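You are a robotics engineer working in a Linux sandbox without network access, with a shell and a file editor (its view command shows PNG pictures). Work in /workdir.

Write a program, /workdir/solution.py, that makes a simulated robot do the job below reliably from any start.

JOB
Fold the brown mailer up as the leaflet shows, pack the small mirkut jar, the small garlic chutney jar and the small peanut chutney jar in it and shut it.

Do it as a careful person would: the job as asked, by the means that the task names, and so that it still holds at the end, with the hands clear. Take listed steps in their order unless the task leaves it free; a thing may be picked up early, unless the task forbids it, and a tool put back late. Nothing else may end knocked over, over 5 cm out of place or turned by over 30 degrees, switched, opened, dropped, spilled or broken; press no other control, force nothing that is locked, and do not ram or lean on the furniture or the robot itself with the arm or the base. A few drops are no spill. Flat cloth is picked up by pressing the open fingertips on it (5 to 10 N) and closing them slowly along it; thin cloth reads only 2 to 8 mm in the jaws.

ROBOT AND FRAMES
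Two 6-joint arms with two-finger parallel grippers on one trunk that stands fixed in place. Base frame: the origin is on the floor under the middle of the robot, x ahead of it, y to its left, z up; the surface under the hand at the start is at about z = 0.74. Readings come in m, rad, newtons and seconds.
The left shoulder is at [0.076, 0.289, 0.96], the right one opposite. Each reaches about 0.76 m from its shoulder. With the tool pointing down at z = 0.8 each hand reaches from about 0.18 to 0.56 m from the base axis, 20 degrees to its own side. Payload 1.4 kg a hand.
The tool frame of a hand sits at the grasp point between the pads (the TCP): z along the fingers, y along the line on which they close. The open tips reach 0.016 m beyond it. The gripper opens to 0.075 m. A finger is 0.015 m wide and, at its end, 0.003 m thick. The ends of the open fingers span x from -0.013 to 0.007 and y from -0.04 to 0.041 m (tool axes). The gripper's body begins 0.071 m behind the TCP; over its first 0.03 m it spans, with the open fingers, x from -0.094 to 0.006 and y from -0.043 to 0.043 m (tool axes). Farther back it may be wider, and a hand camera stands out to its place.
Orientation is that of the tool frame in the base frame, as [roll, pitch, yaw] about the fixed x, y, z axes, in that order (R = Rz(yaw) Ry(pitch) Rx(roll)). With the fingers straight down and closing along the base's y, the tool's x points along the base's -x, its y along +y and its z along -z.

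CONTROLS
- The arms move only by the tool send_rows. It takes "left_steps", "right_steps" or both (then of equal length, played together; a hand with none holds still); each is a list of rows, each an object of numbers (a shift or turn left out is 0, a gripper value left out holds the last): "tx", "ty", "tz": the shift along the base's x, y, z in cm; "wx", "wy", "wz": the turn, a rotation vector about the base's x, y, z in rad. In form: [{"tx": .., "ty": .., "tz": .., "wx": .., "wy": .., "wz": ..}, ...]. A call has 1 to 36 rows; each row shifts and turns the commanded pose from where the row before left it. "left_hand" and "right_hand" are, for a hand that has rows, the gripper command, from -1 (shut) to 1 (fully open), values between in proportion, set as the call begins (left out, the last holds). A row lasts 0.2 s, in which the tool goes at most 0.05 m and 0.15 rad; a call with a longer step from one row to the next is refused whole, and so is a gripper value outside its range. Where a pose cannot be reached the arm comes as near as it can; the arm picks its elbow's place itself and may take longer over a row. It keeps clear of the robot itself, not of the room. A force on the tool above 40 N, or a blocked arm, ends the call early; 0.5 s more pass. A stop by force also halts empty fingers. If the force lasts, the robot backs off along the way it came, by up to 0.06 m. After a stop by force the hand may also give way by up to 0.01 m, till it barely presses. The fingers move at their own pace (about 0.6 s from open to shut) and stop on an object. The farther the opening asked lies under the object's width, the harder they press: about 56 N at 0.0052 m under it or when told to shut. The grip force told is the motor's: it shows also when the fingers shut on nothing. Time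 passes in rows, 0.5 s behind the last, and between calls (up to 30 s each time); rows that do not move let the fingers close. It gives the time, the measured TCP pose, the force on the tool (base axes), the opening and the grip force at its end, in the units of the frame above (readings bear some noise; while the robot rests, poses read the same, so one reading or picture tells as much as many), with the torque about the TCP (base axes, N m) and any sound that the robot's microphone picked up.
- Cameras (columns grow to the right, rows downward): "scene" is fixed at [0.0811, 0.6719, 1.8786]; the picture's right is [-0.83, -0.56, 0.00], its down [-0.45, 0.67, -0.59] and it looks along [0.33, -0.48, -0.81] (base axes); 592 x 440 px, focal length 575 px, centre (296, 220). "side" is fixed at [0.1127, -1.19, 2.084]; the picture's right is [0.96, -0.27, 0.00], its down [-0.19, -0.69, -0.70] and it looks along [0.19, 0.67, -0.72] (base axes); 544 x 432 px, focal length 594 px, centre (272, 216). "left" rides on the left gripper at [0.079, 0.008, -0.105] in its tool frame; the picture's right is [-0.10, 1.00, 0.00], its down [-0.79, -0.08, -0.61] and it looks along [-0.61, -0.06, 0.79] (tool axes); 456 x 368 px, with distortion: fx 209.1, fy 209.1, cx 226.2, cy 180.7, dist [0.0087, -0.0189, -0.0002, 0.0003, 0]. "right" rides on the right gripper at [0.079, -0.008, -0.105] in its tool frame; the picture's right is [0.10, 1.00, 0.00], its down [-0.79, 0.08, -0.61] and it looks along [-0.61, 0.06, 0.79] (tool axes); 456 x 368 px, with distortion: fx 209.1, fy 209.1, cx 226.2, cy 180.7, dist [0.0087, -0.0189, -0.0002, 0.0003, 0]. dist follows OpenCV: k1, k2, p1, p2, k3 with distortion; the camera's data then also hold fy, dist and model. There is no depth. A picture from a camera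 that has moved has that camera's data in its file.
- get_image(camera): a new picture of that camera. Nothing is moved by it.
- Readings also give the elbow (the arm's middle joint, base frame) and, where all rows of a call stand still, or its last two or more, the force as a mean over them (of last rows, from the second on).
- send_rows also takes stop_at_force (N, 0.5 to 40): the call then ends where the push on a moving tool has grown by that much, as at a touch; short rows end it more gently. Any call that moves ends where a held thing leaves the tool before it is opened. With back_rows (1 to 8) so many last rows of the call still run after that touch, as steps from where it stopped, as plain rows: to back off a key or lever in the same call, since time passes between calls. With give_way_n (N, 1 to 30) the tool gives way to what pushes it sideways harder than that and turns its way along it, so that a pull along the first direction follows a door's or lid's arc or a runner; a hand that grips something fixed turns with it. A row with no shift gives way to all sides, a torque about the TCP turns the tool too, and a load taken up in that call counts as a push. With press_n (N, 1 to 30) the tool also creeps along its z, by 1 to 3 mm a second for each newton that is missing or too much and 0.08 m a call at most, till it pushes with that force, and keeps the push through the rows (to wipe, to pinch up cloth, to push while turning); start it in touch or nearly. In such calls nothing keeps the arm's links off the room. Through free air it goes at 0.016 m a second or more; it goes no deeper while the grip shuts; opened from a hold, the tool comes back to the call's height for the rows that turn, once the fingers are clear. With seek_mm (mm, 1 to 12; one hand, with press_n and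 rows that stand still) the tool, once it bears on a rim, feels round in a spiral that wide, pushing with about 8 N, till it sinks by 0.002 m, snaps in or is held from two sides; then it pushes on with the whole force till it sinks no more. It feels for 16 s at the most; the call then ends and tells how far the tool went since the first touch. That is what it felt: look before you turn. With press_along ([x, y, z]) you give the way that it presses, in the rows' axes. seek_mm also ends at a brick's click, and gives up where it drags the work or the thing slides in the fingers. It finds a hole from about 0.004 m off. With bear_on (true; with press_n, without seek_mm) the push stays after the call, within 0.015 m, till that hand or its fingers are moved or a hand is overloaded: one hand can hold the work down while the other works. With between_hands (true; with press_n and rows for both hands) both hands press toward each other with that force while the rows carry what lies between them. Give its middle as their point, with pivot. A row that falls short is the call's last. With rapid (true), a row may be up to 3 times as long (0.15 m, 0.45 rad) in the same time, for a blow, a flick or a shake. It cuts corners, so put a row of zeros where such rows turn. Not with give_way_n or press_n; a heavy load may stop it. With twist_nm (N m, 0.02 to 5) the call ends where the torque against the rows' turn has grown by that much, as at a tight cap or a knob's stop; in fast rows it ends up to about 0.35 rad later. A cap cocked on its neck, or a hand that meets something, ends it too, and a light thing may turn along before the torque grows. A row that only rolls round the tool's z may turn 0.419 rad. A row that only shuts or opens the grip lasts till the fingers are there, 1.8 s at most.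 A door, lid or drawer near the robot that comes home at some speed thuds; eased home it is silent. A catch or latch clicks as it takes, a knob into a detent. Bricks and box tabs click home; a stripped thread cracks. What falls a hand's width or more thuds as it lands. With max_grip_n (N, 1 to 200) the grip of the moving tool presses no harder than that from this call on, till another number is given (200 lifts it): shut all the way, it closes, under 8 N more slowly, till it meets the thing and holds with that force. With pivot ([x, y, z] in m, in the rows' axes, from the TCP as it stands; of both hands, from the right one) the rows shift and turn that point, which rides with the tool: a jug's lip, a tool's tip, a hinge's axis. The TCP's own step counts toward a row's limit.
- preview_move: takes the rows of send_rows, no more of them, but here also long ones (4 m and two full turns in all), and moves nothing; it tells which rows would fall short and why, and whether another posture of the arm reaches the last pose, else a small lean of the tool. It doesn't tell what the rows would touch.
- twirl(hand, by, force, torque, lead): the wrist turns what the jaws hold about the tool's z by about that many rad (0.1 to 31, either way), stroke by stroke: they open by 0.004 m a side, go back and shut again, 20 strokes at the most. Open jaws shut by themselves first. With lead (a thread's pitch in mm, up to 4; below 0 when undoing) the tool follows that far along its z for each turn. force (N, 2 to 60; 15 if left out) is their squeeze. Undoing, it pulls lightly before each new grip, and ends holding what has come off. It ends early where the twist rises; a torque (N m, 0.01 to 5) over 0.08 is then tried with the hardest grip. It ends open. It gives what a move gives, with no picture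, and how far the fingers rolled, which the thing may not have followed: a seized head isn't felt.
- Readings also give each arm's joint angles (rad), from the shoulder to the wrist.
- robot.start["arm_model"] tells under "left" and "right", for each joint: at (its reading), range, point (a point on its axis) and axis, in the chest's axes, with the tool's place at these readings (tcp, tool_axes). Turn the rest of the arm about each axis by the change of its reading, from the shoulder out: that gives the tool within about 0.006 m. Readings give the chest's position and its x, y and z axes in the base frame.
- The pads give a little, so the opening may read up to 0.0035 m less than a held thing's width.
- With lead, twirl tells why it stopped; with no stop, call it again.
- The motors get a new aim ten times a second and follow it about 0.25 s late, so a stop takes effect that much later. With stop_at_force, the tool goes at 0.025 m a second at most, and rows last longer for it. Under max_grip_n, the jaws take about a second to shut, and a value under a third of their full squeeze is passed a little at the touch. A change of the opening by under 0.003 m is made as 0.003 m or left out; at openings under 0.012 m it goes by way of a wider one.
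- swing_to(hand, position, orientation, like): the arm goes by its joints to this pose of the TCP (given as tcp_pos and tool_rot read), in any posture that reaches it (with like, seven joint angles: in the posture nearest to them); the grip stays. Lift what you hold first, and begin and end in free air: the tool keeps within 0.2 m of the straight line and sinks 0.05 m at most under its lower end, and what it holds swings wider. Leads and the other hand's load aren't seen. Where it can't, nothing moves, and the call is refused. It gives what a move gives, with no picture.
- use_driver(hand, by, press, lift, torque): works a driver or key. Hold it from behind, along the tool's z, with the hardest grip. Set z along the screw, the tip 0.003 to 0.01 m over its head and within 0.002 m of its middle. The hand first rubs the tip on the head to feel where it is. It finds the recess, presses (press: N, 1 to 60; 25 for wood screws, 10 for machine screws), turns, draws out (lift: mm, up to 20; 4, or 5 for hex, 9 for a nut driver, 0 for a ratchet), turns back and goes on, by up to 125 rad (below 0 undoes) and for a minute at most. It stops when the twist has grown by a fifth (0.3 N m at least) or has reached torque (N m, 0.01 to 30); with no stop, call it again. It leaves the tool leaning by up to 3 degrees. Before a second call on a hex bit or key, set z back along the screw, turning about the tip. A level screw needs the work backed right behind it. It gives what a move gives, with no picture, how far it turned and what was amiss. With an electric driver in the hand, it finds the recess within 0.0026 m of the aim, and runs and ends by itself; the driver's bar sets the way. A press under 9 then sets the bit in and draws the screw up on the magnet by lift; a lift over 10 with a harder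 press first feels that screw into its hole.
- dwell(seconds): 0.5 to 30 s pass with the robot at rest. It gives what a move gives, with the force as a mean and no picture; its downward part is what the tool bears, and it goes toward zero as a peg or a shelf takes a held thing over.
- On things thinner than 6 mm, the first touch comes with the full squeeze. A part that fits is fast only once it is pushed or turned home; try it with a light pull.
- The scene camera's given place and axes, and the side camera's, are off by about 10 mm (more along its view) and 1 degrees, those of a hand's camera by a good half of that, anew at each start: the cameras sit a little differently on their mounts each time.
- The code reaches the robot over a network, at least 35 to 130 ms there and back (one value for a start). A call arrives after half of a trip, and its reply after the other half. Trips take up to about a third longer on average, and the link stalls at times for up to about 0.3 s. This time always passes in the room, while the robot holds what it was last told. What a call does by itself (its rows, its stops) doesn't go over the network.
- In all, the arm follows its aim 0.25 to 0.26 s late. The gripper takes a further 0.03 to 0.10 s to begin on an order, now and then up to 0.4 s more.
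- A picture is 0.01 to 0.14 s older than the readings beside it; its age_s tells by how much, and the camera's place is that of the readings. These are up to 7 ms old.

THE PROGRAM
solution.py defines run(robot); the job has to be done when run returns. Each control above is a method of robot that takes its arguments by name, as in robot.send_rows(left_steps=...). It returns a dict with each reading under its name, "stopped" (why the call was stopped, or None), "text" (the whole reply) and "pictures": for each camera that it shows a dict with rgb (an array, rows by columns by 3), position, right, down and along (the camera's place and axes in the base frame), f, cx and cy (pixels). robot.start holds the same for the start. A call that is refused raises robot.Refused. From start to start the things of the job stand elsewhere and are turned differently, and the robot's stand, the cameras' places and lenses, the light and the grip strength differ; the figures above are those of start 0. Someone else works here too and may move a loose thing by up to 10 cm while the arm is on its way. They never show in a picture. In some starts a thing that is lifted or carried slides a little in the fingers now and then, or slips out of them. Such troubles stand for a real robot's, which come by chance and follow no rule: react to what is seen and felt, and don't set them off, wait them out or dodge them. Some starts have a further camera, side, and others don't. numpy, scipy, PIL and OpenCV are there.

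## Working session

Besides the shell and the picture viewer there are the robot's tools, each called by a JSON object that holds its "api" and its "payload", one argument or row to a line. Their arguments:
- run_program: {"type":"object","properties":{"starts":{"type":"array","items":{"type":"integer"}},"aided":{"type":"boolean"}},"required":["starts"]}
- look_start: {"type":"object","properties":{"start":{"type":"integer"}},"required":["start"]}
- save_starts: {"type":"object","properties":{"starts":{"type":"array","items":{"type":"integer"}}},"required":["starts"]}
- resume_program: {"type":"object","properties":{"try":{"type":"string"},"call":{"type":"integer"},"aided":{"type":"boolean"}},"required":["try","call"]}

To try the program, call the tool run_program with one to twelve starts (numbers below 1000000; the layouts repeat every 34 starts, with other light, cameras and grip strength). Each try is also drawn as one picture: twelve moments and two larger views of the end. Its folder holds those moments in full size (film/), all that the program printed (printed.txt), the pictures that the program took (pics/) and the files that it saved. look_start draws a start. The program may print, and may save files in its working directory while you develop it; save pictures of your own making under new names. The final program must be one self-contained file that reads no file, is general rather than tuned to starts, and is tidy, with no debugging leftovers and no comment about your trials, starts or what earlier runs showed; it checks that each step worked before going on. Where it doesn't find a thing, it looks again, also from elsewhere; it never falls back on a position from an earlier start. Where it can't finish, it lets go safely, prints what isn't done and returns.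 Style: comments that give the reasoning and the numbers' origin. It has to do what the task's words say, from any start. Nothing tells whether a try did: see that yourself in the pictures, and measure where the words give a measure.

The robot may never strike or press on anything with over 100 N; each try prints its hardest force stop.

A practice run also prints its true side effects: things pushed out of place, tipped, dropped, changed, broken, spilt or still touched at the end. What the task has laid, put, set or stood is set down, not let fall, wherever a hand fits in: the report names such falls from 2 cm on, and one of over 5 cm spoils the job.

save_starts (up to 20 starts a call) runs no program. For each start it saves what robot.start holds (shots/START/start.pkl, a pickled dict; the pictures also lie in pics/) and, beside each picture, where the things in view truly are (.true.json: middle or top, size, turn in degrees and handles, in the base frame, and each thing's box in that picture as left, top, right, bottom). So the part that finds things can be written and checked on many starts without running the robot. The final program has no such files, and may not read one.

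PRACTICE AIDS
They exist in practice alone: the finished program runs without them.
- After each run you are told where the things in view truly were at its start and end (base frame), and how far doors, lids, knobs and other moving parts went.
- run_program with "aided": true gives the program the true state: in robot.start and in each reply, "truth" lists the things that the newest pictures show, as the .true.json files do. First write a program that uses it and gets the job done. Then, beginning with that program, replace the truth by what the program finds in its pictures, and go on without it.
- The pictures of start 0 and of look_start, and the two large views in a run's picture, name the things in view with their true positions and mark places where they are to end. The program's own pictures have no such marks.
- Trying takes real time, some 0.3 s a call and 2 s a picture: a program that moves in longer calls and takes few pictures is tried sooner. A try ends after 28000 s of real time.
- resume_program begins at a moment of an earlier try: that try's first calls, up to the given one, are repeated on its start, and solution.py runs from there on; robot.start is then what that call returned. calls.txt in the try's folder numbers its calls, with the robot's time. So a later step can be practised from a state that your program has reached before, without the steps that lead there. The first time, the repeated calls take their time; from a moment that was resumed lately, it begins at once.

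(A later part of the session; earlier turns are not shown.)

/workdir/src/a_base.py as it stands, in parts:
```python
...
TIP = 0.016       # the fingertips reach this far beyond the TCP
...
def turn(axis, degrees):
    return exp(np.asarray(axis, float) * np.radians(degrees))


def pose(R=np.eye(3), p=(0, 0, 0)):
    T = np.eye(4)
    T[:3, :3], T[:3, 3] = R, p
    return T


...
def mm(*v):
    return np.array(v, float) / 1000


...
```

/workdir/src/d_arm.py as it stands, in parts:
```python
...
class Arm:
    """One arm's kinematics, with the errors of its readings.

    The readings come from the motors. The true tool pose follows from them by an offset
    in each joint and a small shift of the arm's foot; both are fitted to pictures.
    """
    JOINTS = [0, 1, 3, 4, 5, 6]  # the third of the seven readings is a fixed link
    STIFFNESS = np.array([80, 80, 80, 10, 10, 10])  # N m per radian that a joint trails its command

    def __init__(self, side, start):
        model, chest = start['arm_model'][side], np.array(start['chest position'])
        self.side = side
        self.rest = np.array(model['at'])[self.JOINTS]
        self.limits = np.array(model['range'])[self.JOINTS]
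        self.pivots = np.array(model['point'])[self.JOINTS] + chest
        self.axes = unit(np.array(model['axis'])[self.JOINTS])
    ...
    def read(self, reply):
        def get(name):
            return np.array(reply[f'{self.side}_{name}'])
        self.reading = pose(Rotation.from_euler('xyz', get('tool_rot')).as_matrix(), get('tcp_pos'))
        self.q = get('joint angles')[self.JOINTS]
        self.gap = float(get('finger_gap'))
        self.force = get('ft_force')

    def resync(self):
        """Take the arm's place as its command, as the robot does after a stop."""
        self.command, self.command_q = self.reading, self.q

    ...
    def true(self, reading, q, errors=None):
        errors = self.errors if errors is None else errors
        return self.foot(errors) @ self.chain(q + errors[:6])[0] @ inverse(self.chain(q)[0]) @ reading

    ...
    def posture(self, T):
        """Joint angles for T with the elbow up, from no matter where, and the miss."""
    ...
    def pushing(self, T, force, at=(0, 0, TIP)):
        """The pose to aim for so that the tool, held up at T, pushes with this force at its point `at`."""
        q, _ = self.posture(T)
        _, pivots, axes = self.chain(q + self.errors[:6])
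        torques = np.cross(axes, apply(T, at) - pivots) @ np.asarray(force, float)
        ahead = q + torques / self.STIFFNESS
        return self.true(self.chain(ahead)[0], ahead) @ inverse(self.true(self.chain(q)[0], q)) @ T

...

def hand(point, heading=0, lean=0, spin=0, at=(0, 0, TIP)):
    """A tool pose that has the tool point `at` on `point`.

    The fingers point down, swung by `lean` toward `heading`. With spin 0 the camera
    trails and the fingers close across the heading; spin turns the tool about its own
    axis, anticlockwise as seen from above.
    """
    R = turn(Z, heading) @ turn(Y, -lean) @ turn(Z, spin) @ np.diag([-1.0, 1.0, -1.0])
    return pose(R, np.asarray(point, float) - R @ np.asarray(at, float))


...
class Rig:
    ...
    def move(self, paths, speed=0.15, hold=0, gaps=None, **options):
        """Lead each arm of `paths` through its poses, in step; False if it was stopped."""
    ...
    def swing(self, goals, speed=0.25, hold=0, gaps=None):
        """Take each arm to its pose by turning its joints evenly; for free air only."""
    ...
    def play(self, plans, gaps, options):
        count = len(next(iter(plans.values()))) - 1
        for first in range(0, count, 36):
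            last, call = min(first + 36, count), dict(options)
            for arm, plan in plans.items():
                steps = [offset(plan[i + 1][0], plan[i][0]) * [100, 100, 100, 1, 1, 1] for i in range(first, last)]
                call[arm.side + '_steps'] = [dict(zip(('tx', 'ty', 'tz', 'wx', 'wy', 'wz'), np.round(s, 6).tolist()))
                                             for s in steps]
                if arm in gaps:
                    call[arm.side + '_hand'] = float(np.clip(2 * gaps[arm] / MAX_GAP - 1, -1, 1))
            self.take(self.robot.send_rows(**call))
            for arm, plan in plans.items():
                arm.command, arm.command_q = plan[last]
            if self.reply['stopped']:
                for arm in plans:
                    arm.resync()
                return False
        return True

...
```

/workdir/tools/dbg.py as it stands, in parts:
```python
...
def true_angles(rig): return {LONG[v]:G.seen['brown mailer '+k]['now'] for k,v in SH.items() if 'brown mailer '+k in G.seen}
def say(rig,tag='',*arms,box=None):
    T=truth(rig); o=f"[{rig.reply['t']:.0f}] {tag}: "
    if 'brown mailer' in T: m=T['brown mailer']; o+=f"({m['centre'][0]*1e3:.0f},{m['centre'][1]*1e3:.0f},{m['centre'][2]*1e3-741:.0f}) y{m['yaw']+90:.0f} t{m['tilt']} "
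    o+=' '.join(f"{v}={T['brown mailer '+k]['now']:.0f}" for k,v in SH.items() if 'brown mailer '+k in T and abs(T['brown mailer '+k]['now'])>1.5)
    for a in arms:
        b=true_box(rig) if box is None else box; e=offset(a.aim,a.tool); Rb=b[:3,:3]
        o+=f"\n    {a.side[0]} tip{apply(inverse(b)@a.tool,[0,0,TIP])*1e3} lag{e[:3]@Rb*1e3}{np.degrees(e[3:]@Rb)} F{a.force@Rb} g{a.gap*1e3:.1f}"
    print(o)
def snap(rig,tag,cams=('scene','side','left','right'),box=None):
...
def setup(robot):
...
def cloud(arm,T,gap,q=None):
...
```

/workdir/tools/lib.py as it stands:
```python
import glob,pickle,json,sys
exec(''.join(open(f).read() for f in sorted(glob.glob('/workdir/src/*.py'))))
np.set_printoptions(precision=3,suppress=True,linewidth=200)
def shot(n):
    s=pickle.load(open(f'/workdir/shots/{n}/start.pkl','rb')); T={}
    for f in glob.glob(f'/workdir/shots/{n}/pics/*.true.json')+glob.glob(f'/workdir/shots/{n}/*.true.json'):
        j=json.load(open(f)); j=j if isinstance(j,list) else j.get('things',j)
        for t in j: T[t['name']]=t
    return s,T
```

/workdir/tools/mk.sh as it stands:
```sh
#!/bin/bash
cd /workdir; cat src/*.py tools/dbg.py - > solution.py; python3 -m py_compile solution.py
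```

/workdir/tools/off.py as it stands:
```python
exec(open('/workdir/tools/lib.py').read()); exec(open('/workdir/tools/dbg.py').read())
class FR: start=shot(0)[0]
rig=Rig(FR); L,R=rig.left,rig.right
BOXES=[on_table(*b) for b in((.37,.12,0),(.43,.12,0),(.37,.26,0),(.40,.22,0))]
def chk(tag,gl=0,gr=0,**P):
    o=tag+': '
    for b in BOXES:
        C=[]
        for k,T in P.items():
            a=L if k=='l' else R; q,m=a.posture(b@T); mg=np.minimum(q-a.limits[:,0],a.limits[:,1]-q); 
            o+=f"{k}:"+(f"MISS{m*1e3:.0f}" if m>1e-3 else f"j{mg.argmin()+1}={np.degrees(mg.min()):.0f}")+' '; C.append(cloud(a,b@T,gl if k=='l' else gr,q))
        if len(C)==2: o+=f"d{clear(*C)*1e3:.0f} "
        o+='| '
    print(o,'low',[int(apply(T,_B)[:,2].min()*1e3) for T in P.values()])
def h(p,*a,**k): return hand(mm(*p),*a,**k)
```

{"api": "run_program", "payload": {
  "starts": [0]
}}

```text
start 0: the program ran to its end; ended at 81 s after 56 calls; force stops 22, the hardest at 75 N; side effects: none; picture: runs/019_start0/film.png
truly, at the start (base frame, m): brown mailer middle [0.384, 0.118, 0.741], turned -84.0 degrees; small mirkut jar middle [0.551, -0.104, 0.766], turned -152.0 degrees; brown mailer inside top [0.388, 0.118, 0.743], turned -84.0 degrees; small garlic chutney jar middle [0.563, -0.185, 0.766], turned -152.0 degrees; small peanut chutney jar middle [0.575, -0.266, 0.766], turned -152.0 degrees; brown mailer front wall middle [0.295, 0.108, 0.741], turned to 0.0 degrees (shut 90.0, open 0.0); brown mailer right front ear middle [0.309, -0.011, 0.741], turned to -0.0 degrees (shut 90.0, open 0.0); brown mailer right outer wall middle [0.398, -0.014, 0.741], turned to -0.0 degrees (shut 90.0, open 0.0); brown mailer left front ear middle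 [0.283, 0.228, 0.741], turned to -0.0 degrees (shut 90.0, open 0.0); brown mailer right wall top middle [0.402, -0.05, 0.741], turned to 0.0 degrees (shut 90.0, open 0.0); brown mailer back wall middle [0.474, 0.127, 0.741], turned to -0.0 degrees (shut 90.0, open 0.0); brown mailer left outer wall middle [0.37, 0.249, 0.741], turned to -0.0 degrees (shut 90.0, open 0.0); brown mailer right back ear middle [0.485, 0.008, 0.741], turned to 0.0 degrees (shut 90.0, open 0.0); rice tin middle [0.365, -0.585, 0.762], turned -90.0 degrees; brown mailer right inner wall middle [0.406, -0.086, 0.741], turned to 0.0 degrees (shut 90.0, open 0.0); brown mailer left wall top middle [0.366, 0.286, 0.741], turned to 0.0 degrees (shut 90.0, open 0.0)
truly, at the end (base frame, m): brown mailer middle [0.384, 0.118, 0.741], turned -84.0 degrees; small mirkut jar middle [0.551, -0.104, 0.766], turned -152.0 degrees; brown mailer inside top [0.388, 0.118, 0.743], turned -84.0 degrees; small garlic chutney jar middle [0.563, -0.185, 0.766], turned -152.0 degrees; small peanut chutney jar middle [0.575, -0.266, 0.766], turned -152.0 degrees; brown mailer left inner wall middle [0.362, 0.322, 0.741], turned to 0.0 degrees (shut 90.0, open 0.0); rice tin middle [0.365, -0.585, 0.762], turned -90.0 degrees; brown mailer left wall top middle [0.366, 0.286, 0.741], turned to 0.0 degrees (shut 90.0, open 0.0); brown mailer left outer wall middle [0.37, 0.249, 0.741], turned to -0.0 degrees (shut 90.0, open 0.0); brown mailer left front ear middle [0.283, 0.228, 0.741], turned to -0.0 degrees (shut 90.0, open 0.0); top lunch tin middle [0.505, -0.585, 0.762], turned -90.0 degrees; brown mailer left back ear middle [0.459, 0.246, 0.741], turned to 0.0 degrees (shut 90.0, open 0.0); brown mailer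 left lid wing middle [0.55, 0.248, 0.741], turned to 0.0 degrees (shut 90.0, open 0.0); brown mailer front wall middle [0.295, 0.108, 0.741], turned to 0.0 degrees (shut 90.0, open 0.0); jar tray middle [0.563, -0.185, 0.747], turned -82.0 degrees; brown mailer right inner wall middle [0.406, -0.086, 0.741], turned to 0.0 degrees (shut 90.0, open 0.0)
truly, parts that move: brown mailer front wall turns from 90 (shut) to 0 (open) degrees: 0 at the start, 0 to 0 on the way, 0 at the end; brown mailer right front ear turns from 90 (shut) to 0 (open) degrees: -0 at the start, -0 to -0 on the way, -0 at the end; brown mailer right outer wall turns from 90 (shut) to 0 (open) degrees: -0 at the start, -0 to -0 on the way, -0 at the end; brown mailer left front ear turns from 90 (shut) to 0 (open) degrees: -0 at the start, -0 to -0 on the way, -0 at the end; brown mailer right wall top turns from 90 (shut) to 0 (open) degrees: 0 at the start, 0 to 0 on the way, 0 at the end; brown mailer back wall turns from 90 (shut) to 0 (open) degrees: -0 at the start, -0 to -0 on the way, -0 at the end; brown mailer left outer wall turns from 90 (shut) to 0 (open) degrees: -0 at the start, -0 to -0 on the way, -0 at the end; brown mailer right back ear turns from 90 (shut) to 0 (open) degrees: 0 at the start, 0 to 0 on the way, 0 at the end
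d in row 3 (right hand)': 'the force on the tool passed its limit at 59 N (the readings are from after the stop); the commanded pose is now the measured one'}
   STOP stopped in row 3 (right hand): the force on the tool passed its limit at 59 N (the readings are from after the stop); the commanded pose is now the measured one
   extra {'stops so far': '19, the hardest at 75 N', 'stopped in row 3 (right hand)': 'the force on the tool passed its limit at 48 N (the readings are from after the stop); the commanded pose is now the measured one'}
   STOP stopped in row 3 (right hand): the force on the tool passed its limit at 48 N (the readings are from after the stop); the commanded pose is now the measured one
   extra {'stops so far': '20, the hardest at 75 N', 'stopped in row 3 (right hand)': 'the force on the tool passed its limit at 57 N (the readings are from after the stop); the commanded pose is now the measured one'}
   STOP stopped in row 3 (right hand): the force on the tool passed its limit at 57 N (the readings are from after the stop); the commanded pose is now the measured one
   extra {'stops so far': '21, the hardest at 75 N', 'stopped in row 3 (right hand)': 'the force on the tool passed its limit at 48 N (the readings are from after the stop); the commanded pose is now the measured one'}
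   STOP stopped in row 3 (right hand): the force on the tool passed its limit at 48 N (the readings are from after the stop); the commanded pose is now the measured one
   MISS 3 mm
   extra {'stops so far': '22, the hardest at 75 N', 'stopped in row 3 (right hand)': 'the force on the tool passed its limit at 49 N (the readings are from after the stop); the commanded pose is now the measured one'}
   STOP stopped in row 3 (right hand): the force on the tool passed its limit at 49 N (the readings are from after the stop); the commanded pose is now the measured one
   extra {'stops so far': '22, the hardest at 75 N'}
   extra {'stops so far': '22, the hardest at 75 N'}
left 1 k=59.6 c=0.24 res=0.42 range=4.31
left 2 k=76.7 c=0.55 res=0.53 range=9.47
left 3 k=28.9 c=0.48 res=1.21 range=6.40
left 4 k=11.7 c=-0.10 res=0.58 range=3.54
left 5 k=11.3 c=0.15 res=0.30 range=3.06
left 6 k=4.7 c=-0.08 res=0.09 range=0.54
right 1 k=57.7 c=0.02 res=0.34 range=2.98
right 2 k=70.4 c=0.42 res=0.63 range=10.11
right 3 k=79.3 c=0.06 res=0.62 range=6.17
right 4 k=7.9 c=-0.13 res=0.41 range=2.76
right 5 k=10.9 c=-0.03 res=0.14 range=1.50
right 6 k=5.3 c=-0.06 res=0.08 range=0.39
```

```bash
cd /workdir
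python3 - <<'E'
p='/workdir/src/d_arm.py'; s=open(p).read()
s=s.replace("np.array([80, 80, 80, 10, 10, 10])","np.array([75, 75, 80, 10, 10.5, 5])")
s=s.replace("def hand(point, heading=0, lean=0, spin=0, at=(0, 0, TIP)):","def hand(point, heading=0, lean=0, spin=0, at=(0, 0, TIP), side=0):")
s=s.replace("The fingers point down, swung by `lean` toward `heading`. With","The fingers point down, swung by `side` to the left of `heading` and by `lean` toward it. With")
s=s.replace("turn(Y, -lean) @ turn(Z, spin)","turn(Y, -lean) @ turn(X, side) @ turn(Z, spin)")
s=s.replace("""            if self.reply['stopped']:
                for arm in plans:
                    arm.resync()
                return False
""","""            if self.reply['stopped'] or any('out of reach' in key for key in self.reply):
                for arm in plans:
                    arm.resync()
                return False
""")
open(p,'w').write(s)
p='/workdir/tools/off.py'; s=open(p).read()
s=s.replace("((.37,.12,0),(.43,.12,0),(.37,.26,0),(.40,.22,0))","((.40,.12,0),(.43,.12,0),(.39,.26,0))")
s=s.replace("def chk(tag,gl=0,gr=0,**P):","def chk(tag,gl=0,gr=0,fl=None,fr=None,**P):").replace("q,m=a.posture(b@T);","f=fl if k=='l' else fr; W=b@T if f is None else a.pushing(b@T,f); q,m=a.posture(W);").replace("cloud(a,b@T,","cloud(a,W,")
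open(p,'w').write(s)
E
cat > /tmp/a.py <<'E'
exec(open('/workdir/tools/off.py').read())
pad=mm(6,20,16)
for side in(10,20,30):
  for hl,hs in ((0,-90),(10,-90),(15,-60)):
      chk(f'F1 {side} {hl} {hs}',0,.04,(-3,-3,-27),(12,0,-3),r=h((-124,-60,0),0,12,90,at=pad,side=side),l=h((45,-35,3),-90,hl,hs+90))
      chk(f'   F2',0,0,(-3,-3,-27),None,r=h((-12,-60,25),0,15,90,side=side+10),l=h((45,-35,3),-90,hl,hs+90))
E
python3 /tmp/a.py
```

```text
F1 10 0 -90: r:j4=70 l:j4=40 d1 | r:j4=69 l:j4=34 d0 | r:j3=21 l:j6=47 d1 |  low [75, 87]
   F2: r:j4=71 l:j4=40 d0 | r:j4=67 l:j4=34 d0 | r:j3=39 l:j6=47 d0 |  low [87, 87]
F1 10 10 -90: r:j4=70 l:j4=45 d0 | r:j4=69 l:j4=39 d0 | r:j3=21 l:j6=43 d0 |  low [75, 84]
   F2: r:j4=71 l:j4=45 d0 | r:j4=67 l:j4=39 d0 | r:j3=39 l:j6=43 d0 |  low [87, 84]
F1 10 15 -60: r:j4=70 l:j4=47 d0 | r:j4=69 l:j4=40 d1 | r:j3=21 l:j4=50 d0 |  low [75, 77]
   F2: r:j4=71 l:j4=47 d0 | r:j4=67 l:j4=40 d0 | r:j3=39 l:j4=50 d0 |  low [87, 77]
F1 20 0 -90: r:j3=68 l:j4=40 d0 | r:j3=73 l:j4=34 d0 | r:j2=55 l:j6=47 d0 |  low [72, 87]
   F2: r:j3=70 l:j4=40 d0 | r:j6=72 l:j4=34 d0 | r:j2=58 l:j6=47 d0 |  low [66, 87]
F1 20 10 -90: r:j3=68 l:j4=45 d0 | r:j3=73 l:j4=39 d0 | r:j2=55 l:j6=43 d0 |  low [72, 84]
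   F2: r:j3=70 l:j4=45 d0 | r:j6=72 l:j4=39 d0 | r:j2=58 l:j6=43 d0 |  low [66, 84]
F1 20 15 -60: r:j3=68 l:j4=47 d1 | r:j3=73 l:j4=40 d1 | r:j2=55 l:j4=50 d1 |  low [72, 77]
   F2: r:j3=70 l:j4=47 d1 | r:j6=72 l:j4=40 d1 | r:j2=58 l:j4=50 d1 |  low [66, 77]
F1 30 0 -90: r:j3=57 l:j4=40 d1 | r:j3=62 l:j4=34 d0 | r:j2=63 l:j6=47 d0 |  low [49, 87]
   F2: r:j3=61 l:j4=40 d0 | r:j5=67 l:j4=34 d0 | r:j2=64 l:j6=47 d0 |  low [41, 87]
F1 30 10 -90: r:j3=57 l:j4=45 d0 | r:j3=62 l:j4=39 d1 | r:j2=63 l:j6=43 d0 |  low [49, 84]
   F2: r:j3=61 l:j4=45 d0 | r:j5=67 l:j4=39 d0 | r:j2=64 l:j6=43 d0 |  low [41, 84]
F1 30 15 -60: r:j3=57 l:j4=47 d1 | r:j3=62 l:j4=40 d1 | r:j2=63 l:j4=50 d0 |  low [49, 77]
   F2: r:j3=61 l:j4=47 d1 | r:j5=67 l:j4=40 d0 | r:j2=64 l:j4=50 d0 |  low [41, 77]
```

```bash
cd /workdir && cat > /tmp/a.py <<'E'
exec(open('/workdir/tools/off.py').read())
pad=mm(6,15,16)
for side in(20,30):
  for hs,dy in ((15,30),(25,30),(25,45)):
      hold=h((32,-70+dy,3),0,0,0,side=-hs)
      chk(f'F1 {side} {hs} {dy}',0,.03,(-4,-5,-27),(10,0,-3),r=h((-124,-70,0),0,12,90,at=pad,side=side),l=hold)
      chk(f'   F2',0,0,(-2,-4,-15),None,r=h((-12,-70,25),0,15,90,side=35),l=hold)
E
python3 /tmp/a.py
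```

```text
F1 20 15 30: r:j3=64 l:j4=49 d0 | r:j3=69 l:j4=43 d3 | r:j2=58 l:j4=51 d1 |  low [71, 72]
   F2: r:j3=63 l:j4=50 d12 | r:j3=70 l:j4=44 d9 | r:j2=63 l:j4=52 d14 |  low [54, 72]
F1 20 25 30: r:j3=64 l:j4=54 d28 | r:j3=69 l:j4=48 d30 | r:j2=58 l:j4=53 d21 |  low [71, 60]
   F2: r:j3=63 l:j4=56 d21 | r:j3=70 l:j4=49 d20 | r:j2=63 l:j4=52 d19 |  low [54, 60]
F1 20 25 45: r:j3=64 l:j4=54 d40 | r:j3=69 l:j4=48 d42 | r:j2=58 l:j4=52 d35 |  low [71, 60]
   F2: r:j3=63 l:j4=56 d33 | r:j3=70 l:j4=50 d33 | r:j2=63 l:j4=51 d29 |  low [54, 60]
F1 30 15 30: r:j3=54 l:j4=49 d19 | r:j3=59 l:j4=43 d19 | r:j2=65 l:j4=51 d13 |  low [48, 72]
   F2: r:j3=63 l:j4=50 d12 | r:j3=70 l:j4=44 d9 | r:j2=63 l:j4=52 d14 |  low [54, 72]
F1 30 25 30: r:j3=54 l:j4=54 d40 | r:j3=59 l:j4=48 d41 | r:j2=65 l:j4=53 d34 |  low [48, 60]
   F2: r:j3=63 l:j4=56 d21 | r:j3=70 l:j4=49 d20 | r:j2=63 l:j4=52 d19 |  low [54, 60]
F1 30 25 45: r:j3=54 l:j4=54 d52 | r:j3=59 l:j4=48 d53 | r:j2=65 l:j4=52 d46 |  low [48, 60]
   F2: r:j3=63 l:j4=56 d33 | r:j3=70 l:j4=50 d33 | r:j2=63 l:j4=51 d29 |  low [54, 60]
```

```bash
cd /workdir && tools/mk.sh <<'E'
def run(robot):
    rig,box=setup(robot); L,R=rig.left,rig.right
    H=lambda p,*a,**k: box@hand(mm(*p),*a,**k)
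    V=lambda *f: box[:3,:3]@np.array(f,float)
    pad=mm(6,15,16)
    W=lambda x,z,lean=12,side=20,at=pad: H((x,-70,z),0,lean,90,at=at,side=side)
    hold=H((32,-30,3),0,0,0,side=-25)
    rig.swing({L:pose(p=.05*Z)@hold,R:W(-135,50)},gaps={L:0,R:.03})
    rig.move({L:pose(p=.008*Z)@hold,R:W(-135,8)},speed=.1)
    rig.move({L:hold,R:W(-135,0)},speed=.03)
    rig.move({L:L.pushing(hold,V(-4,-5,-27)),R:R.pushing(W(-135,0),V(0,0,-5),pad)},speed=.06,hold=1); say(rig,'down',L,R)
    def arc(a,n,t,lean=12):
        c,s=np.cos(np.radians(a)),np.sin(np.radians(a))
        return R.pushing(W(-56.5-67*c,67*s,lean),V(n*c+t*s,0,-n*s+t*c),pad)
    rig.move({R:[arc(0,2,-5),arc(0,10,-4)]},speed=.05,hold=1); say(rig,'push',L,R); snap(rig,'push',('left','right'))
    for a,n,t in ((5,10,2),(12,10,4),(20,10,4),(30,9,3),(45,7,2),(60,5,2)):
        rig.move({R:arc(a,n,t)},speed=.04,hold=1); say(rig,f'a{a}',R); snap(rig,f'a{a}',('left','right'))
    rig.move({R:W(-135,45)},speed=.06,hold=2); say(rig,'rel',R)
E
```

```text
(no output)
```

{"api": "run_program", "payload": {
  "starts": [0],
  "aided": true
}}

```text
start 0: the program ran to its end; ended at 22 s after 26 calls; force stops 0; side effects: gift box is still touched; picture: runs/020_start0/film.png
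truly, at the start (base frame, m): brown mailer middle [0.384, 0.118, 0.741], turned -84.0 degrees; small mirkut jar middle [0.551, -0.104, 0.766], turned -152.0 degrees; brown mailer inside top [0.388, 0.118, 0.743], turned -84.0 degrees; small garlic chutney jar middle [0.563, -0.185, 0.766], turned -152.0 degrees; small peanut chutney jar middle [0.575, -0.266, 0.766], turned -152.0 degrees; brown mailer front wall middle [0.295, 0.108, 0.741], turned to 0.0 degrees (shut 90.0, open 0.0); brown mailer right front ear middle [0.309, -0.011, 0.741], turned to -0.0 degrees (shut 90.0, open 0.0); brown mailer right outer wall middle [0.398, -0.014, 0.741], turned to -0.0 degrees (shut 90.0, open 0.0); brown mailer left front ear middle [0.283, 0.228, 0.741], turned to -0.0 degrees (shut 90.0, open 0.0); brown mailer right wall top middle [0.402, -0.05, 0.741], turned to 0.0 degrees (shut 90.0, open 0.0); brown mailer back wall middle [0.474, 0.127, 0.741], turned to -0.0 degrees (shut 90.0, open 0.0); brown mailer left outer wall middle [0.37, 0.249, 0.741], turned to -0.0 degrees (shut 90.0, open 0.0); brown mailer right back ear middle [0.485, 0.008, 0.741], turned to 0.0 degrees (shut 90.0, open 0.0); rice tin middle [0.365, -0.585, 0.762], turned -90.0 degrees; brown mailer right inner wall middle [0.406, -0.086, 0.741], turned to 0.0 degrees (shut 90.0, open 0.0); brown mailer left wall top middle [0.366, 0.286, 0.741], turned to 0.0 degrees (shut 90.0, open 0.0)
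truly, at the end (base frame, m): brown mailer middle [0.384, 0.117, 0.741], turned -84.0 degrees; small mirkut jar middle [0.551, -0.104, 0.766], turned -152.0 degrees; brown mailer inside top [0.388, 0.118, 0.743], turned -84.0 degrees; small garlic chutney jar middle [0.563, -0.185, 0.766], turned -152.0 degrees; small peanut chutney jar middle [0.575, -0.266, 0.766], turned -152.0 degrees; brown mailer back wall middle [0.474, 0.127, 0.742], turned to 0.0 degrees (shut 90.0, open 0.0); brown mailer right front ear middle [0.309, -0.011, 0.742], turned to 0.0 degrees (shut 90.0, open 0.0); brown mailer front wall middle [0.295, 0.108, 0.742], turned to 0.0 degrees (shut 90.0, open 0.0); brown mailer right back ear middle [0.485, 0.008, 0.742], turned to 0.0 degrees (shut 90.0, open 0.0); brown mailer right outer wall middle [0.398, -0.014, 0.741], turned to 0.0 degrees (shut 90.0, open 0.0); brown mailer lid middle [0.562, 0.137, 0.742], turned to -0.0 degrees (shut 90.0, open 0.0); brown mailer right wall top middle [0.402, -0.05, 0.742], turned to -0.0 degrees (shut 90.0, open 0.0); brown mailer left back ear middle [0.459, 0.246, 0.742], turned to 0.0 degrees (shut 90.0, open 0.0); brown mailer left outer wall middle [0.37, 0.249, 0.742], turned to 0.0 degrees (shut 90.0, open 0.0); brown mailer right lid wing middle [0.574, 0.025, 0.742], turned to 0.0 degrees (shut 90.0, open 0.0); brown mailer right inner wall middle [0.406, -0.086, 0.742], turned to -0.0 degrees (shut 90.0, open 0.0)
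truly, parts that move: brown mailer front wall turns from 90 (shut) to 0 (open) degrees: 0 at the start, 0 to 7.4 on the way, 0 at the end; brown mailer right front ear turns from 90 (shut) to 0 (open) degrees: -0 at the start, -0 to -0 on the way, 0 at the end; brown mailer right outer wall turns from 90 (shut) to 0 (open) degrees: -0 at the start, -0 to -0 on the way, 0 at the end; brown mailer left front ear turns from 90 (shut) to 0 (open) degrees: -0 at the start, -0 to -0 on the way, -0 at the end; brown mailer right wall top turns from 90 (shut) to 0 (open) degrees: 0 at the start, 0 to 0 on the way, -0 at the end; brown mailer back wall turns from 90 (shut) to 0 (open) degrees: -0 at the start, -0 to -0 on the way, 0 at the end; brown mailer left outer wall turns from 90 (shut) to 0 (open) degrees: -0 at the start, -0 to -0 on the way, 0 at the end; brown mailer right back ear turns from 90 (shut) to 0 (open) degrees: 0 at the start, 0 to 0 on the way, 0 at the end
[8] down: (384,118,0) y6 t0 
    l tip[ 28.6 -28.   -1.5] lag[-49.8  38.6 -70.7][12.4  5.9 -3.9] F[-1.9  5.9 28.6] g0.0
    r tip[-121.1  -64.6    5.6] lag[ -9.1 -13.9 -13.5][-3.   2.2 -0.1] F[ 0.3 -0.3  6.6] g30.0
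[11] push: (384,118,0) y6 t0 
    l tip[ 28.3 -27.7  -1.2] lag[-49.6  38.3 -71. ][12.5  6.  -3.9] F[-0.8  4.3 27.8] g0.0
    r tip[-103.3  -70.6    6.8] lag[50.3  7.8 17.7][  2.2 -10.8  -2.1] F[-8.4 -0.1  5.6] g30.9
[13] a5: (384,118,0) y6 t0 
    r tip[-102.6  -70.3    8.2] lag[60.  19.7 39.8][  5.2 -13.3  -2.5] F[-8.3 -0.1 -1.9] g30.9
[14] a12: (384,118,0) y6 t0 F=7
    r tip[-101.6  -70.    16.5] lag[64.2 20.8 43.9][  5.9 -14.2  -2.8] F[-9.2 -1.  -2.6] g31.2
[16] a20: (384,118,0) y6 t0 
    r tip[-42.6 -56.6  54.1] lag[ 9.   4.1 12. ][ 0.9 -2.5  0.5] F[ 1.   0.1 -1.5] g30.3
[17] a30: (384,118,0) y6 t0 
    r tip[-43.6 -59.5  58.3] lag[1.8 0.4 4.7][ 0.2 -0.4  0.3] F[ 0.5  0.4 -1.4] g30.3
[18] a45: (384,118,0) y6 t0 
    r tip[-55.  -65.7  57.5] lag[ 1.6 -0.5  3. ][ 0.3  0.2 -0.3] F[-0.5 -0.2 -0.4] g30.3
[20] a60: (384,118,0) y6 t0 
    r tip[-53.  -66.5  65.3] lag[-0.2 -1.4 -0.6][-0.1  0.4  0.1] F[-0.8 -0.8 -0.3] g30.3
[22] rel: (384,117,0) y6 t0 
    r tip[-119.1  -63.8   46.5] lag[-1.5  0.4  3.6][0.4 0.2 0.1] F[ 1.5  2.6 -0.4] g30.3
```

```bash
cd /workdir
tools/mk.sh <<'E'
def run(robot):
    rig,box=setup(robot); L,R=rig.left,rig.right
    H=lambda p,*a,**k: box@hand(mm(*p),*a,**k)
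    V=lambda *f: box[:3,:3]@np.array(f,float)
    pad=mm(0,15,16)
    hold=H((32,-20,3),0,0,0,side=-28)
    W=lambda x,z,lean=12,side=0,at=pad: H((x,-70,z),0,lean,90,at=at,side=side)
    rig.swing({L:pose(p=.05*Z)@hold,R:W(-135,50)},gaps={L:0,R:.03})
    rig.move({L:pose(p=.008*Z)@hold,R:W(-135,8)},speed=.1)
    rig.move({L:hold},speed=.03)
    rig.move({L:L.pushing(hold,V(-4,-5,-27))},speed=.06,hold=1)
    for n0,lean,sp in ((7,8,.12),(10,8,.12),(10,8,.04),(13,8,.12)):
        rig.move({R:W(-135,8,lean)},speed=.1)
        rig.move({R:[W(-135,0,lean),R.pushing(W(-135,0,lean),V(0,0,-4),pad)]},speed=.04)
        def arc(a,n,t):
            c,s=np.cos(np.radians(a)),np.sin(np.radians(a))
            return R.pushing(W(-56.5-67*c,67*s,lean),V(n*c+t*s,0,-n*s+t*c),pad)
        rig.move({R:[arc(0,2,-4),arc(0,n0,-3)]},speed=.06,hold=1); say(rig,f'push {n0} {sp}',R)
        rig.move({R:[arc(10,n0,3),arc(22,n0,3)]},speed=sp); say(rig,'a22',R)
        ok=true_angles(rig)['front']>8
        if ok:
            rig.move({R:[arc(35,n0*.7,2),arc(50,n0*.5,2)]},speed=sp); say(rig,'a50',R)
        rig.move({R:W(-135,50)},speed=.1,hold=2); say(rig,'rel')
        if true_angles(rig)['front']>3: break
E
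```

```text
(no output)
```

{"api": "run_program", "payload": {
  "starts": [0],
  "aided": true
}}

```text
start 0: the program ran to its end; ended at 40 s after 25 calls; force stops 0; side effects: gift box is still touched; picture: runs/021_start0/film.png
truly, at the start (base frame, m): brown mailer middle [0.384, 0.118, 0.741], turned -84.0 degrees; small mirkut jar middle [0.551, -0.104, 0.766], turned -152.0 degrees; brown mailer inside top [0.388, 0.118, 0.743], turned -84.0 degrees; small garlic chutney jar middle [0.563, -0.185, 0.766], turned -152.0 degrees; small peanut chutney jar middle [0.575, -0.266, 0.766], turned -152.0 degrees; brown mailer front wall middle [0.295, 0.108, 0.741], turned to 0.0 degrees (shut 90.0, open 0.0); brown mailer right front ear middle [0.309, -0.011, 0.741], turned to -0.0 degrees (shut 90.0, open 0.0); brown mailer right outer wall middle [0.398, -0.014, 0.741], turned to -0.0 degrees (shut 90.0, open 0.0); brown mailer left front ear middle [0.283, 0.228, 0.741], turned to -0.0 degrees (shut 90.0, open 0.0); brown mailer right wall top middle [0.402, -0.05, 0.741], turned to 0.0 degrees (shut 90.0, open 0.0); brown mailer back wall middle [0.474, 0.127, 0.741], turned to -0.0 degrees (shut 90.0, open 0.0); brown mailer left outer wall middle [0.37, 0.249, 0.741], turned to -0.0 degrees (shut 90.0, open 0.0); brown mailer right back ear middle [0.485, 0.008, 0.741], turned to 0.0 degrees (shut 90.0, open 0.0); rice tin middle [0.365, -0.585, 0.762], turned -90.0 degrees; brown mailer right inner wall middle [0.406, -0.086, 0.741], turned to 0.0 degrees (shut 90.0, open 0.0); brown mailer left wall top middle [0.366, 0.286, 0.741], turned to 0.0 degrees (shut 90.0, open 0.0)
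truly, at the end (base frame, m): brown mailer middle [0.395, 0.116, 0.741], turned -79.0 degrees; small mirkut jar middle [0.551, -0.104, 0.766], turned -152.0 degrees; brown mailer inside top [0.398, 0.116, 0.743], turned -79.0 degrees; small garlic chutney jar middle [0.563, -0.185, 0.766], turned -152.0 degrees; small peanut chutney jar middle [0.575, -0.266, 0.766], turned -152.0 degrees; brown mailer back wall middle [0.483, 0.133, 0.742], turned to 0.0 degrees (shut 90.0, open 0.0); brown mailer front wall middle [0.306, 0.099, 0.742], turned to 0.0 degrees (shut 90.0, open 0.0); brown mailer right front ear middle [0.33, -0.019, 0.742], turned to 0.0 degrees (shut 90.0, open 0.0); brown mailer right back ear middle [0.504, 0.014, 0.742], turned to 0.0 degrees (shut 90.0, open 0.0); brown mailer right outer wall middle [0.419, -0.014, 0.742], turned to 0.0 degrees (shut 90.0, open 0.0); brown mailer left back ear middle [0.459, 0.25, 0.742], turned to 0.1 degrees (shut 90.0, open 0.0); brown mailer left outer wall middle [0.37, 0.245, 0.742], turned to 0.1 degrees (shut 90.0, open 0.0); brown mailer lid middle [0.57, 0.149, 0.742], turned to -0.0 degrees (shut 90.0, open 0.0); brown mailer right wall top middle [0.426, -0.05, 0.742], turned to -0.0 degrees (shut 90.0, open 0.0); brown mailer left front ear middle [0.285, 0.217, 0.742], turned to 0.0 degrees (shut 90.0, open 0.0); brown mailer right lid wing middle [0.591, 0.039, 0.742], turned to 0.0 degrees (shut 90.0, open 0.0)
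truly, parts that move: brown mailer front wall turns from 90 (shut) to 0 (open) degrees: 0 at the start, 0 to 11.3 on the way, 0 at the end; brown mailer right front ear turns from 90 (shut) to 0 (open) degrees: -0 at the start, -0 to -0 on the way, 0 at the end; brown mailer right outer wall turns from 90 (shut) to 0 (open) degrees: -0 at the start, -0 to -0 on the way, 0 at the end; brown mailer left front ear turns from 90 (shut) to 0 (open) degrees: -0 at the start, -0 to -0 on the way, 0 at the end; brown mailer right wall top turns from 90 (shut) to 0 (open) degrees: 0 at the start, 0 to 0 on the way, -0 at the end; brown mailer back wall turns from 90 (shut) to 0 (open) degrees: -0 at the start, -0 to -0 on the way, 0 at the end; brown mailer left outer wall turns from 90 (shut) to 0 (open) degrees: -0 at the start, -0 to 0.1 on the way, 0.1 at the end; brown mailer right back ear turns from 90 (shut) to 0 (open) degrees: 0 at the start, 0 to 0 on the way, 0 at the end
   CLOSE hands 13 mm at row 6/11
   CLOSE hands 1 mm at row 6/7
[13] push 7 0.12: (384,118,0) y6 t0 
    r tip[-103.6  -70.5    2.9] lag[34.5  7.1  5. ][ 1.8 -7.   0.2] F[-9.  -1.1  3.4] g30.9
   CLOSE hands 2 mm at row 3/4
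[14] a22: (384,118,0) y6 t0 
    r tip[-74.9 -70.8  27.2] lag[18.   9.5 15.3][ 1.7 -4.2  0.3] F[ 0.6 -1.1 -2.7] g30.3
   CLOSE hands 11 mm at row 2/7
[16] rel: (384,118,0) y6 t0 
   CLOSE hands 1 mm at row 8/9
[20] push 10 0.12: (384,117,0) y6 t0 
    r tip[-102.   -69.     3.4] lag[50.7  9.5 11.8][  2.5 -10.7  -0.2] F[-10.2  -2.3   2.8] g30.9
   CLOSE hands 3 mm at row 3/4
[22] a22: (386,117,0) y7 t0 
    r tip[-53.3 -61.1  38.7] lag[9.9 3.7 8.1][ 0.3 -3.3  0.5] F[ 1.  -0.8 -2.4] g30.3
   CLOSE hands 11 mm at row 2/7
[23] rel: (386,117,0) y7 t0 
   CLOSE hands 1 mm at row 8/9
[28] push 10 0.04: (386,117,0) y7 t0 
    r tip[-102.5  -67.4    3.7] lag[48.4  9.1 11.6][  2.1 -10.4  -0.2] F[-10.2  -0.    2. ] g30.9
   CLOSE hands 1 mm at row 1/6
[30] a22: (387,117,0) y8 t0 
    r tip[-52.2 -60.7  39.3] lag[7.  4.1 7.5][ 0.5 -2.6  0.6] F[ 0.9  1.4 -1.2] g30.3
   CLOSE hands 11 mm at row 2/7
[31] rel: (387,117,0) y8 t0 
   CLOSE hands 1 mm at row 6/11
[36] push 13 0.12: (388,116,0) y8 t0 
    r tip[-102.2  -64.9    3.6] lag[62.9 10.2 19.9][  3.3 -13.3  -1. ] F[-7.7  3.9  3.3] g31.2
   CLOSE hands 3 mm at row 2/3
[38] a22: (395,116,0) y11 t0 F=11
    r tip[-102.2  -66.    17.9] lag[59.4 13.3 33. ][  3.2 -13.5  -0.8] F[-8.9 -0.9 -3.6] g30.9
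   CLOSE hands 12 mm at row 2/3
[38] a50: (395,116,0) y11 t0 
    r tip[-72.3 -60.6  43.2] lag[ 4.3  3.4 10.6][ 0.3 -1.5  0.5] F[ 1.   0.6 -3.1] g30.3
[40] rel: (395,116,0) y11 t0
```

```bash
cd /workdir
tools/mk.sh <<'E'
def run(robot):
    rig,box=setup(robot); L,R=rig.left,rig.right
    H=lambda p,*a,**k: box@hand(mm(*p),*a,**k)
    V=lambda *f: box[:3,:3]@np.array(f,float)
    pad=mm(0,15,16)
    hold=H((95,-10,3),0,8,-60,side=-15)
    W=lambda x,z,lean=8,side=0,at=pad: H((x,-40,z),0,lean,90,at=at,side=side)
    rig.swing({L:pose(p=.05*Z)@hold,R:W(-135,50)},gaps={L:0,R:.03})
    rig.move({L:pose(p=.008*Z)@hold,R:W(-135,8)},speed=.1)
    rig.move({L:hold,R:W(-135,0)},speed=.03)
    rig.move({L:L.pushing(hold,V(-2,-2,-27)),R:R.pushing(W(-135,0),V(0,0,-4),pad)},speed=.06,hold=1); say(rig,'down',L,R)
    def arc(a,n,t):
        c,s=np.cos(np.radians(a)),np.sin(np.radians(a))
        return R.pushing(W(56.5-180*c,180*s,8),V(n*c+t*s,0,-n*s+t*c),pad)
    rig.move({R:[arc(0,2,-4),arc(0,9,-3)]},speed=.06,hold=1); say(rig,f'push',R)
    for a,n,t in ((6,9,1),(14,9,2),(22,9,2),(32,8,1),(45,7,1),(55,6,1)):
        rig.move({R:arc(a,n,t)},speed=.08); say(rig,f'a{a}',R)
    snap(rig,'top')
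    rig.move({R:W(-135,140)},speed=.1,hold=2); say(rig,'rel'); snap(rig,'rel')
E
```

```text
(no output)
```

{"api": "run_program", "payload": {
  "starts": [0],
  "aided": true
}}

```text
start 0: the program ran to its end; ended at 18 s after 20 calls; force stops 0; side effects: gift box front is still touched; gift box back is still touched; picture: runs/022_start0/film.png
truly, at the start (base frame, m): brown mailer middle [0.384, 0.118, 0.741], turned -84.0 degrees; small mirkut jar middle [0.551, -0.104, 0.766], turned -152.0 degrees; brown mailer inside top [0.388, 0.118, 0.743], turned -84.0 degrees; small garlic chutney jar middle [0.563, -0.185, 0.766], turned -152.0 degrees; small peanut chutney jar middle [0.575, -0.266, 0.766], turned -152.0 degrees; brown mailer front wall middle [0.295, 0.108, 0.741], turned to 0.0 degrees (shut 90.0, open 0.0); brown mailer right front ear middle [0.309, -0.011, 0.741], turned to -0.0 degrees (shut 90.0, open 0.0); brown mailer right outer wall middle [0.398, -0.014, 0.741], turned to -0.0 degrees (shut 90.0, open 0.0); brown mailer left front ear middle [0.283, 0.228, 0.741], turned to -0.0 degrees (shut 90.0, open 0.0); brown mailer right wall top middle [0.402, -0.05, 0.741], turned to 0.0 degrees (shut 90.0, open 0.0); brown mailer back wall middle [0.474, 0.127, 0.741], turned to -0.0 degrees (shut 90.0, open 0.0); brown mailer left outer wall middle [0.37, 0.249, 0.741], turned to -0.0 degrees (shut 90.0, open 0.0); brown mailer right back ear middle [0.485, 0.008, 0.741], turned to 0.0 degrees (shut 90.0, open 0.0); rice tin middle [0.365, -0.585, 0.762], turned -90.0 degrees; brown mailer right inner wall middle [0.406, -0.086, 0.741], turned to 0.0 degrees (shut 90.0, open 0.0); brown mailer left wall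 top middle [0.366, 0.286, 0.741], turned to 0.0 degrees (shut 90.0, open 0.0)
truly, at the end (base frame, m): brown mailer middle [0.385, 0.117, 0.751], turned -84.0 degrees; small mirkut jar middle [0.551, -0.104, 0.766], turned -152.0 degrees; brown mailer inside top [0.389, 0.118, 0.751], turned -84.0 degrees; small garlic chutney jar middle [0.563, -0.185, 0.766], turned -152.0 degrees; small peanut chutney jar middle [0.575, -0.266, 0.766], turned -152.0 degrees; brown mailer back wall middle [0.474, 0.127, 0.741], turned to 9.2 degrees (shut 90.0, open 0.0); brown mailer front wall middle [0.298, 0.108, 0.768], turned to 4.9 degrees (shut 90.0, open 0.0); brown mailer lid middle [0.562, 0.137, 0.741], turned to 0.0 degrees (shut 90.0, open 0.0); brown mailer right front ear middle [0.312, -0.011, 0.767], turned to 0.0 degrees (shut 90.0, open 0.0); brown mailer right back ear middle [0.486, 0.008, 0.742], turned to 0.0 degrees (shut 90.0, open 0.0); brown mailer left back ear middle [0.459, 0.246, 0.742], turned to 0.0 degrees (shut 90.0, open 0.0); brown mailer right lid wing middle [0.574, 0.026, 0.742], turned to 0.1 degrees (shut 90.0, open 0.0); brown mailer left lid wing middle [0.55, 0.248, 0.742], turned to 0.1 degrees (shut 90.0, open 0.0); brown mailer right outer wall middle [0.4, -0.014, 0.752], turned to 1.6 degrees (shut 90.0, open 0.0); brown mailer left front ear middle [0.286, 0.227, 0.767], turned to -0.0 degrees (shut 90.0, open 0.0); brown mailer left outer wall middle [0.371, 0.249, 0.752], turned to 1.6 degrees (shut 90.0, open 0.0)
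truly, parts that move: brown mailer front wall turns from 90 (shut) to 0 (open) degrees: 0 at the start, 0 to 4.9 on the way, 4.9 at the end; brown mailer right front ear turns from 90 (shut) to 0 (open) degrees: -0 at the start, -0 to -0 on the way, 0 at the end; brown mailer right outer wall turns from 90 (shut) to 0 (open) degrees: -0 at the start, -0 to 1.6 on the way, 1.6 at the end; brown mailer left front ear turns from 90 (shut) to 0 (open) degrees: -0 at the start, -0 to -0 on the way, -0 at the end; brown mailer right wall top turns from 90 (shut) to 0 (open) degrees: 0 at the start, 0 to 0 on the way, 0 at the end; brown mailer back wall turns from 90 (shut) to 0 (open) degrees: -0 at the start, -0 to 9.2 on the way, 9.2 at the end; brown mailer left outer wall turns from 90 (shut) to 0 (open) degrees: -0 at the start, -0 to 1.6 on the way, 1.6 at the end; brown mailer right back ear turns from 90 (shut) to 0 (open) degrees: 0 at the start, 0 to 0 on the way, 0 at the end
[9] down: (384,118,1) y6 t0 
    l tip[90.3 -7.7 -1.5] lag[-69.9  32.3 -74.9][ 6.8 13.5 -0.5] F[-1.5  1.8 28.2] g0.0
    r tip[-120.1  -40.     1.7] lag[ -3.6  -3.6 -10. ][-0.8  0.7 -0.1] F[1.4 0.5 4.9] g30.3
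[11] push: (384,118,1) y6 t0 
    r tip[-101.9  -41.2    3.3] lag[45.2  7.   7.9][ 2.1 -8.9 -0.4] F[-9.2 -1.4  3.4] g30.9
[12] a6: (385,117,4) y6 t3 B=3
    r tip[-101.9  -40.    15.6] lag[47.8  8.5 23. ][  2.8 -10.1  -0.4] F[-8.8 -0.4 -2. ] g30.9
   extra {'right hand out of reach, approached as far as the arm can': 'row 2 (row 2: the arm would meet the other arm; short by 0.006 m and 0.0 rad)'}
[13] a14: (385,117,9) y6 t9 F=5 B=9 rO=2 lO=2
    r tip[-99.1 -39.9  37.5] lag[0. 0. 0.][0. 0. 0.] F[-5.   3.9 -0.3] g30.9
   extra {'right hand out of reach, approached as far as the arm can': 'row 1 (row 1: the arm would meet the other arm; short by 0.012 m and 0.035 rad)'}
[14] a22: (385,117,10) y6 t9 F=5 B=9 rO=2 lO=2
    r tip[-98.9 -40.1  37.8] lag[0. 0. 0.][0. 0. 0.] F[-9.3 -1.  -0.9] g30.9
   extra {'right hand out of reach, approached as far as the arm can': 'row 1 (row 1: the arm would meet the other arm; short by 0.015 m and 0.017 rad)'}
[15] a32: (385,117,10) y6 t9 F=5 B=9 rO=2 lO=2
    r tip[-98.8 -40.1  37.9] lag[0. 0. 0.][0. 0. 0.] F[-8.8 -0.2 -0.9] g30.9
   extra {'right hand out of reach, approached as far as the arm can': 'row 1 (row 1: the arm would meet the other arm; short by 0.015 m and 0.017 rad)'}
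[16] a45: (385,117,10) y6 t9 F=5 B=9 rO=2 lO=2
    r tip[-98.8 -40.1  37.9] lag[0. 0. 0.][0. 0. 0.] F[-8.3 -0.6 -0.3] g30.9
   CLOSE hands 12 mm at row 9/10
   extra {'right hand out of reach, approached as far as the arm can': 'row 1 (row 1: the arm would meet the other arm; short by 0.015 m and 0.0 rad)'}
[17] a55: (385,117,10) y6 t9 F=5 B=9 rO=2 lO=2
    r tip[-98.8 -40.1  37.9] lag[0. 0. 0.][0. 0. 0.] F[-9.1 -0.5  0. ] g30.9
   extra {'right hand out of reach, approached as far as the arm can': 'row 1 (row 1: the arm would meet the other arm; short by 0.018 m and 0.0 rad)'}
[18] rel: (385,117,10) y6 t9 F=5 B=9 rO=2 lO=2
```

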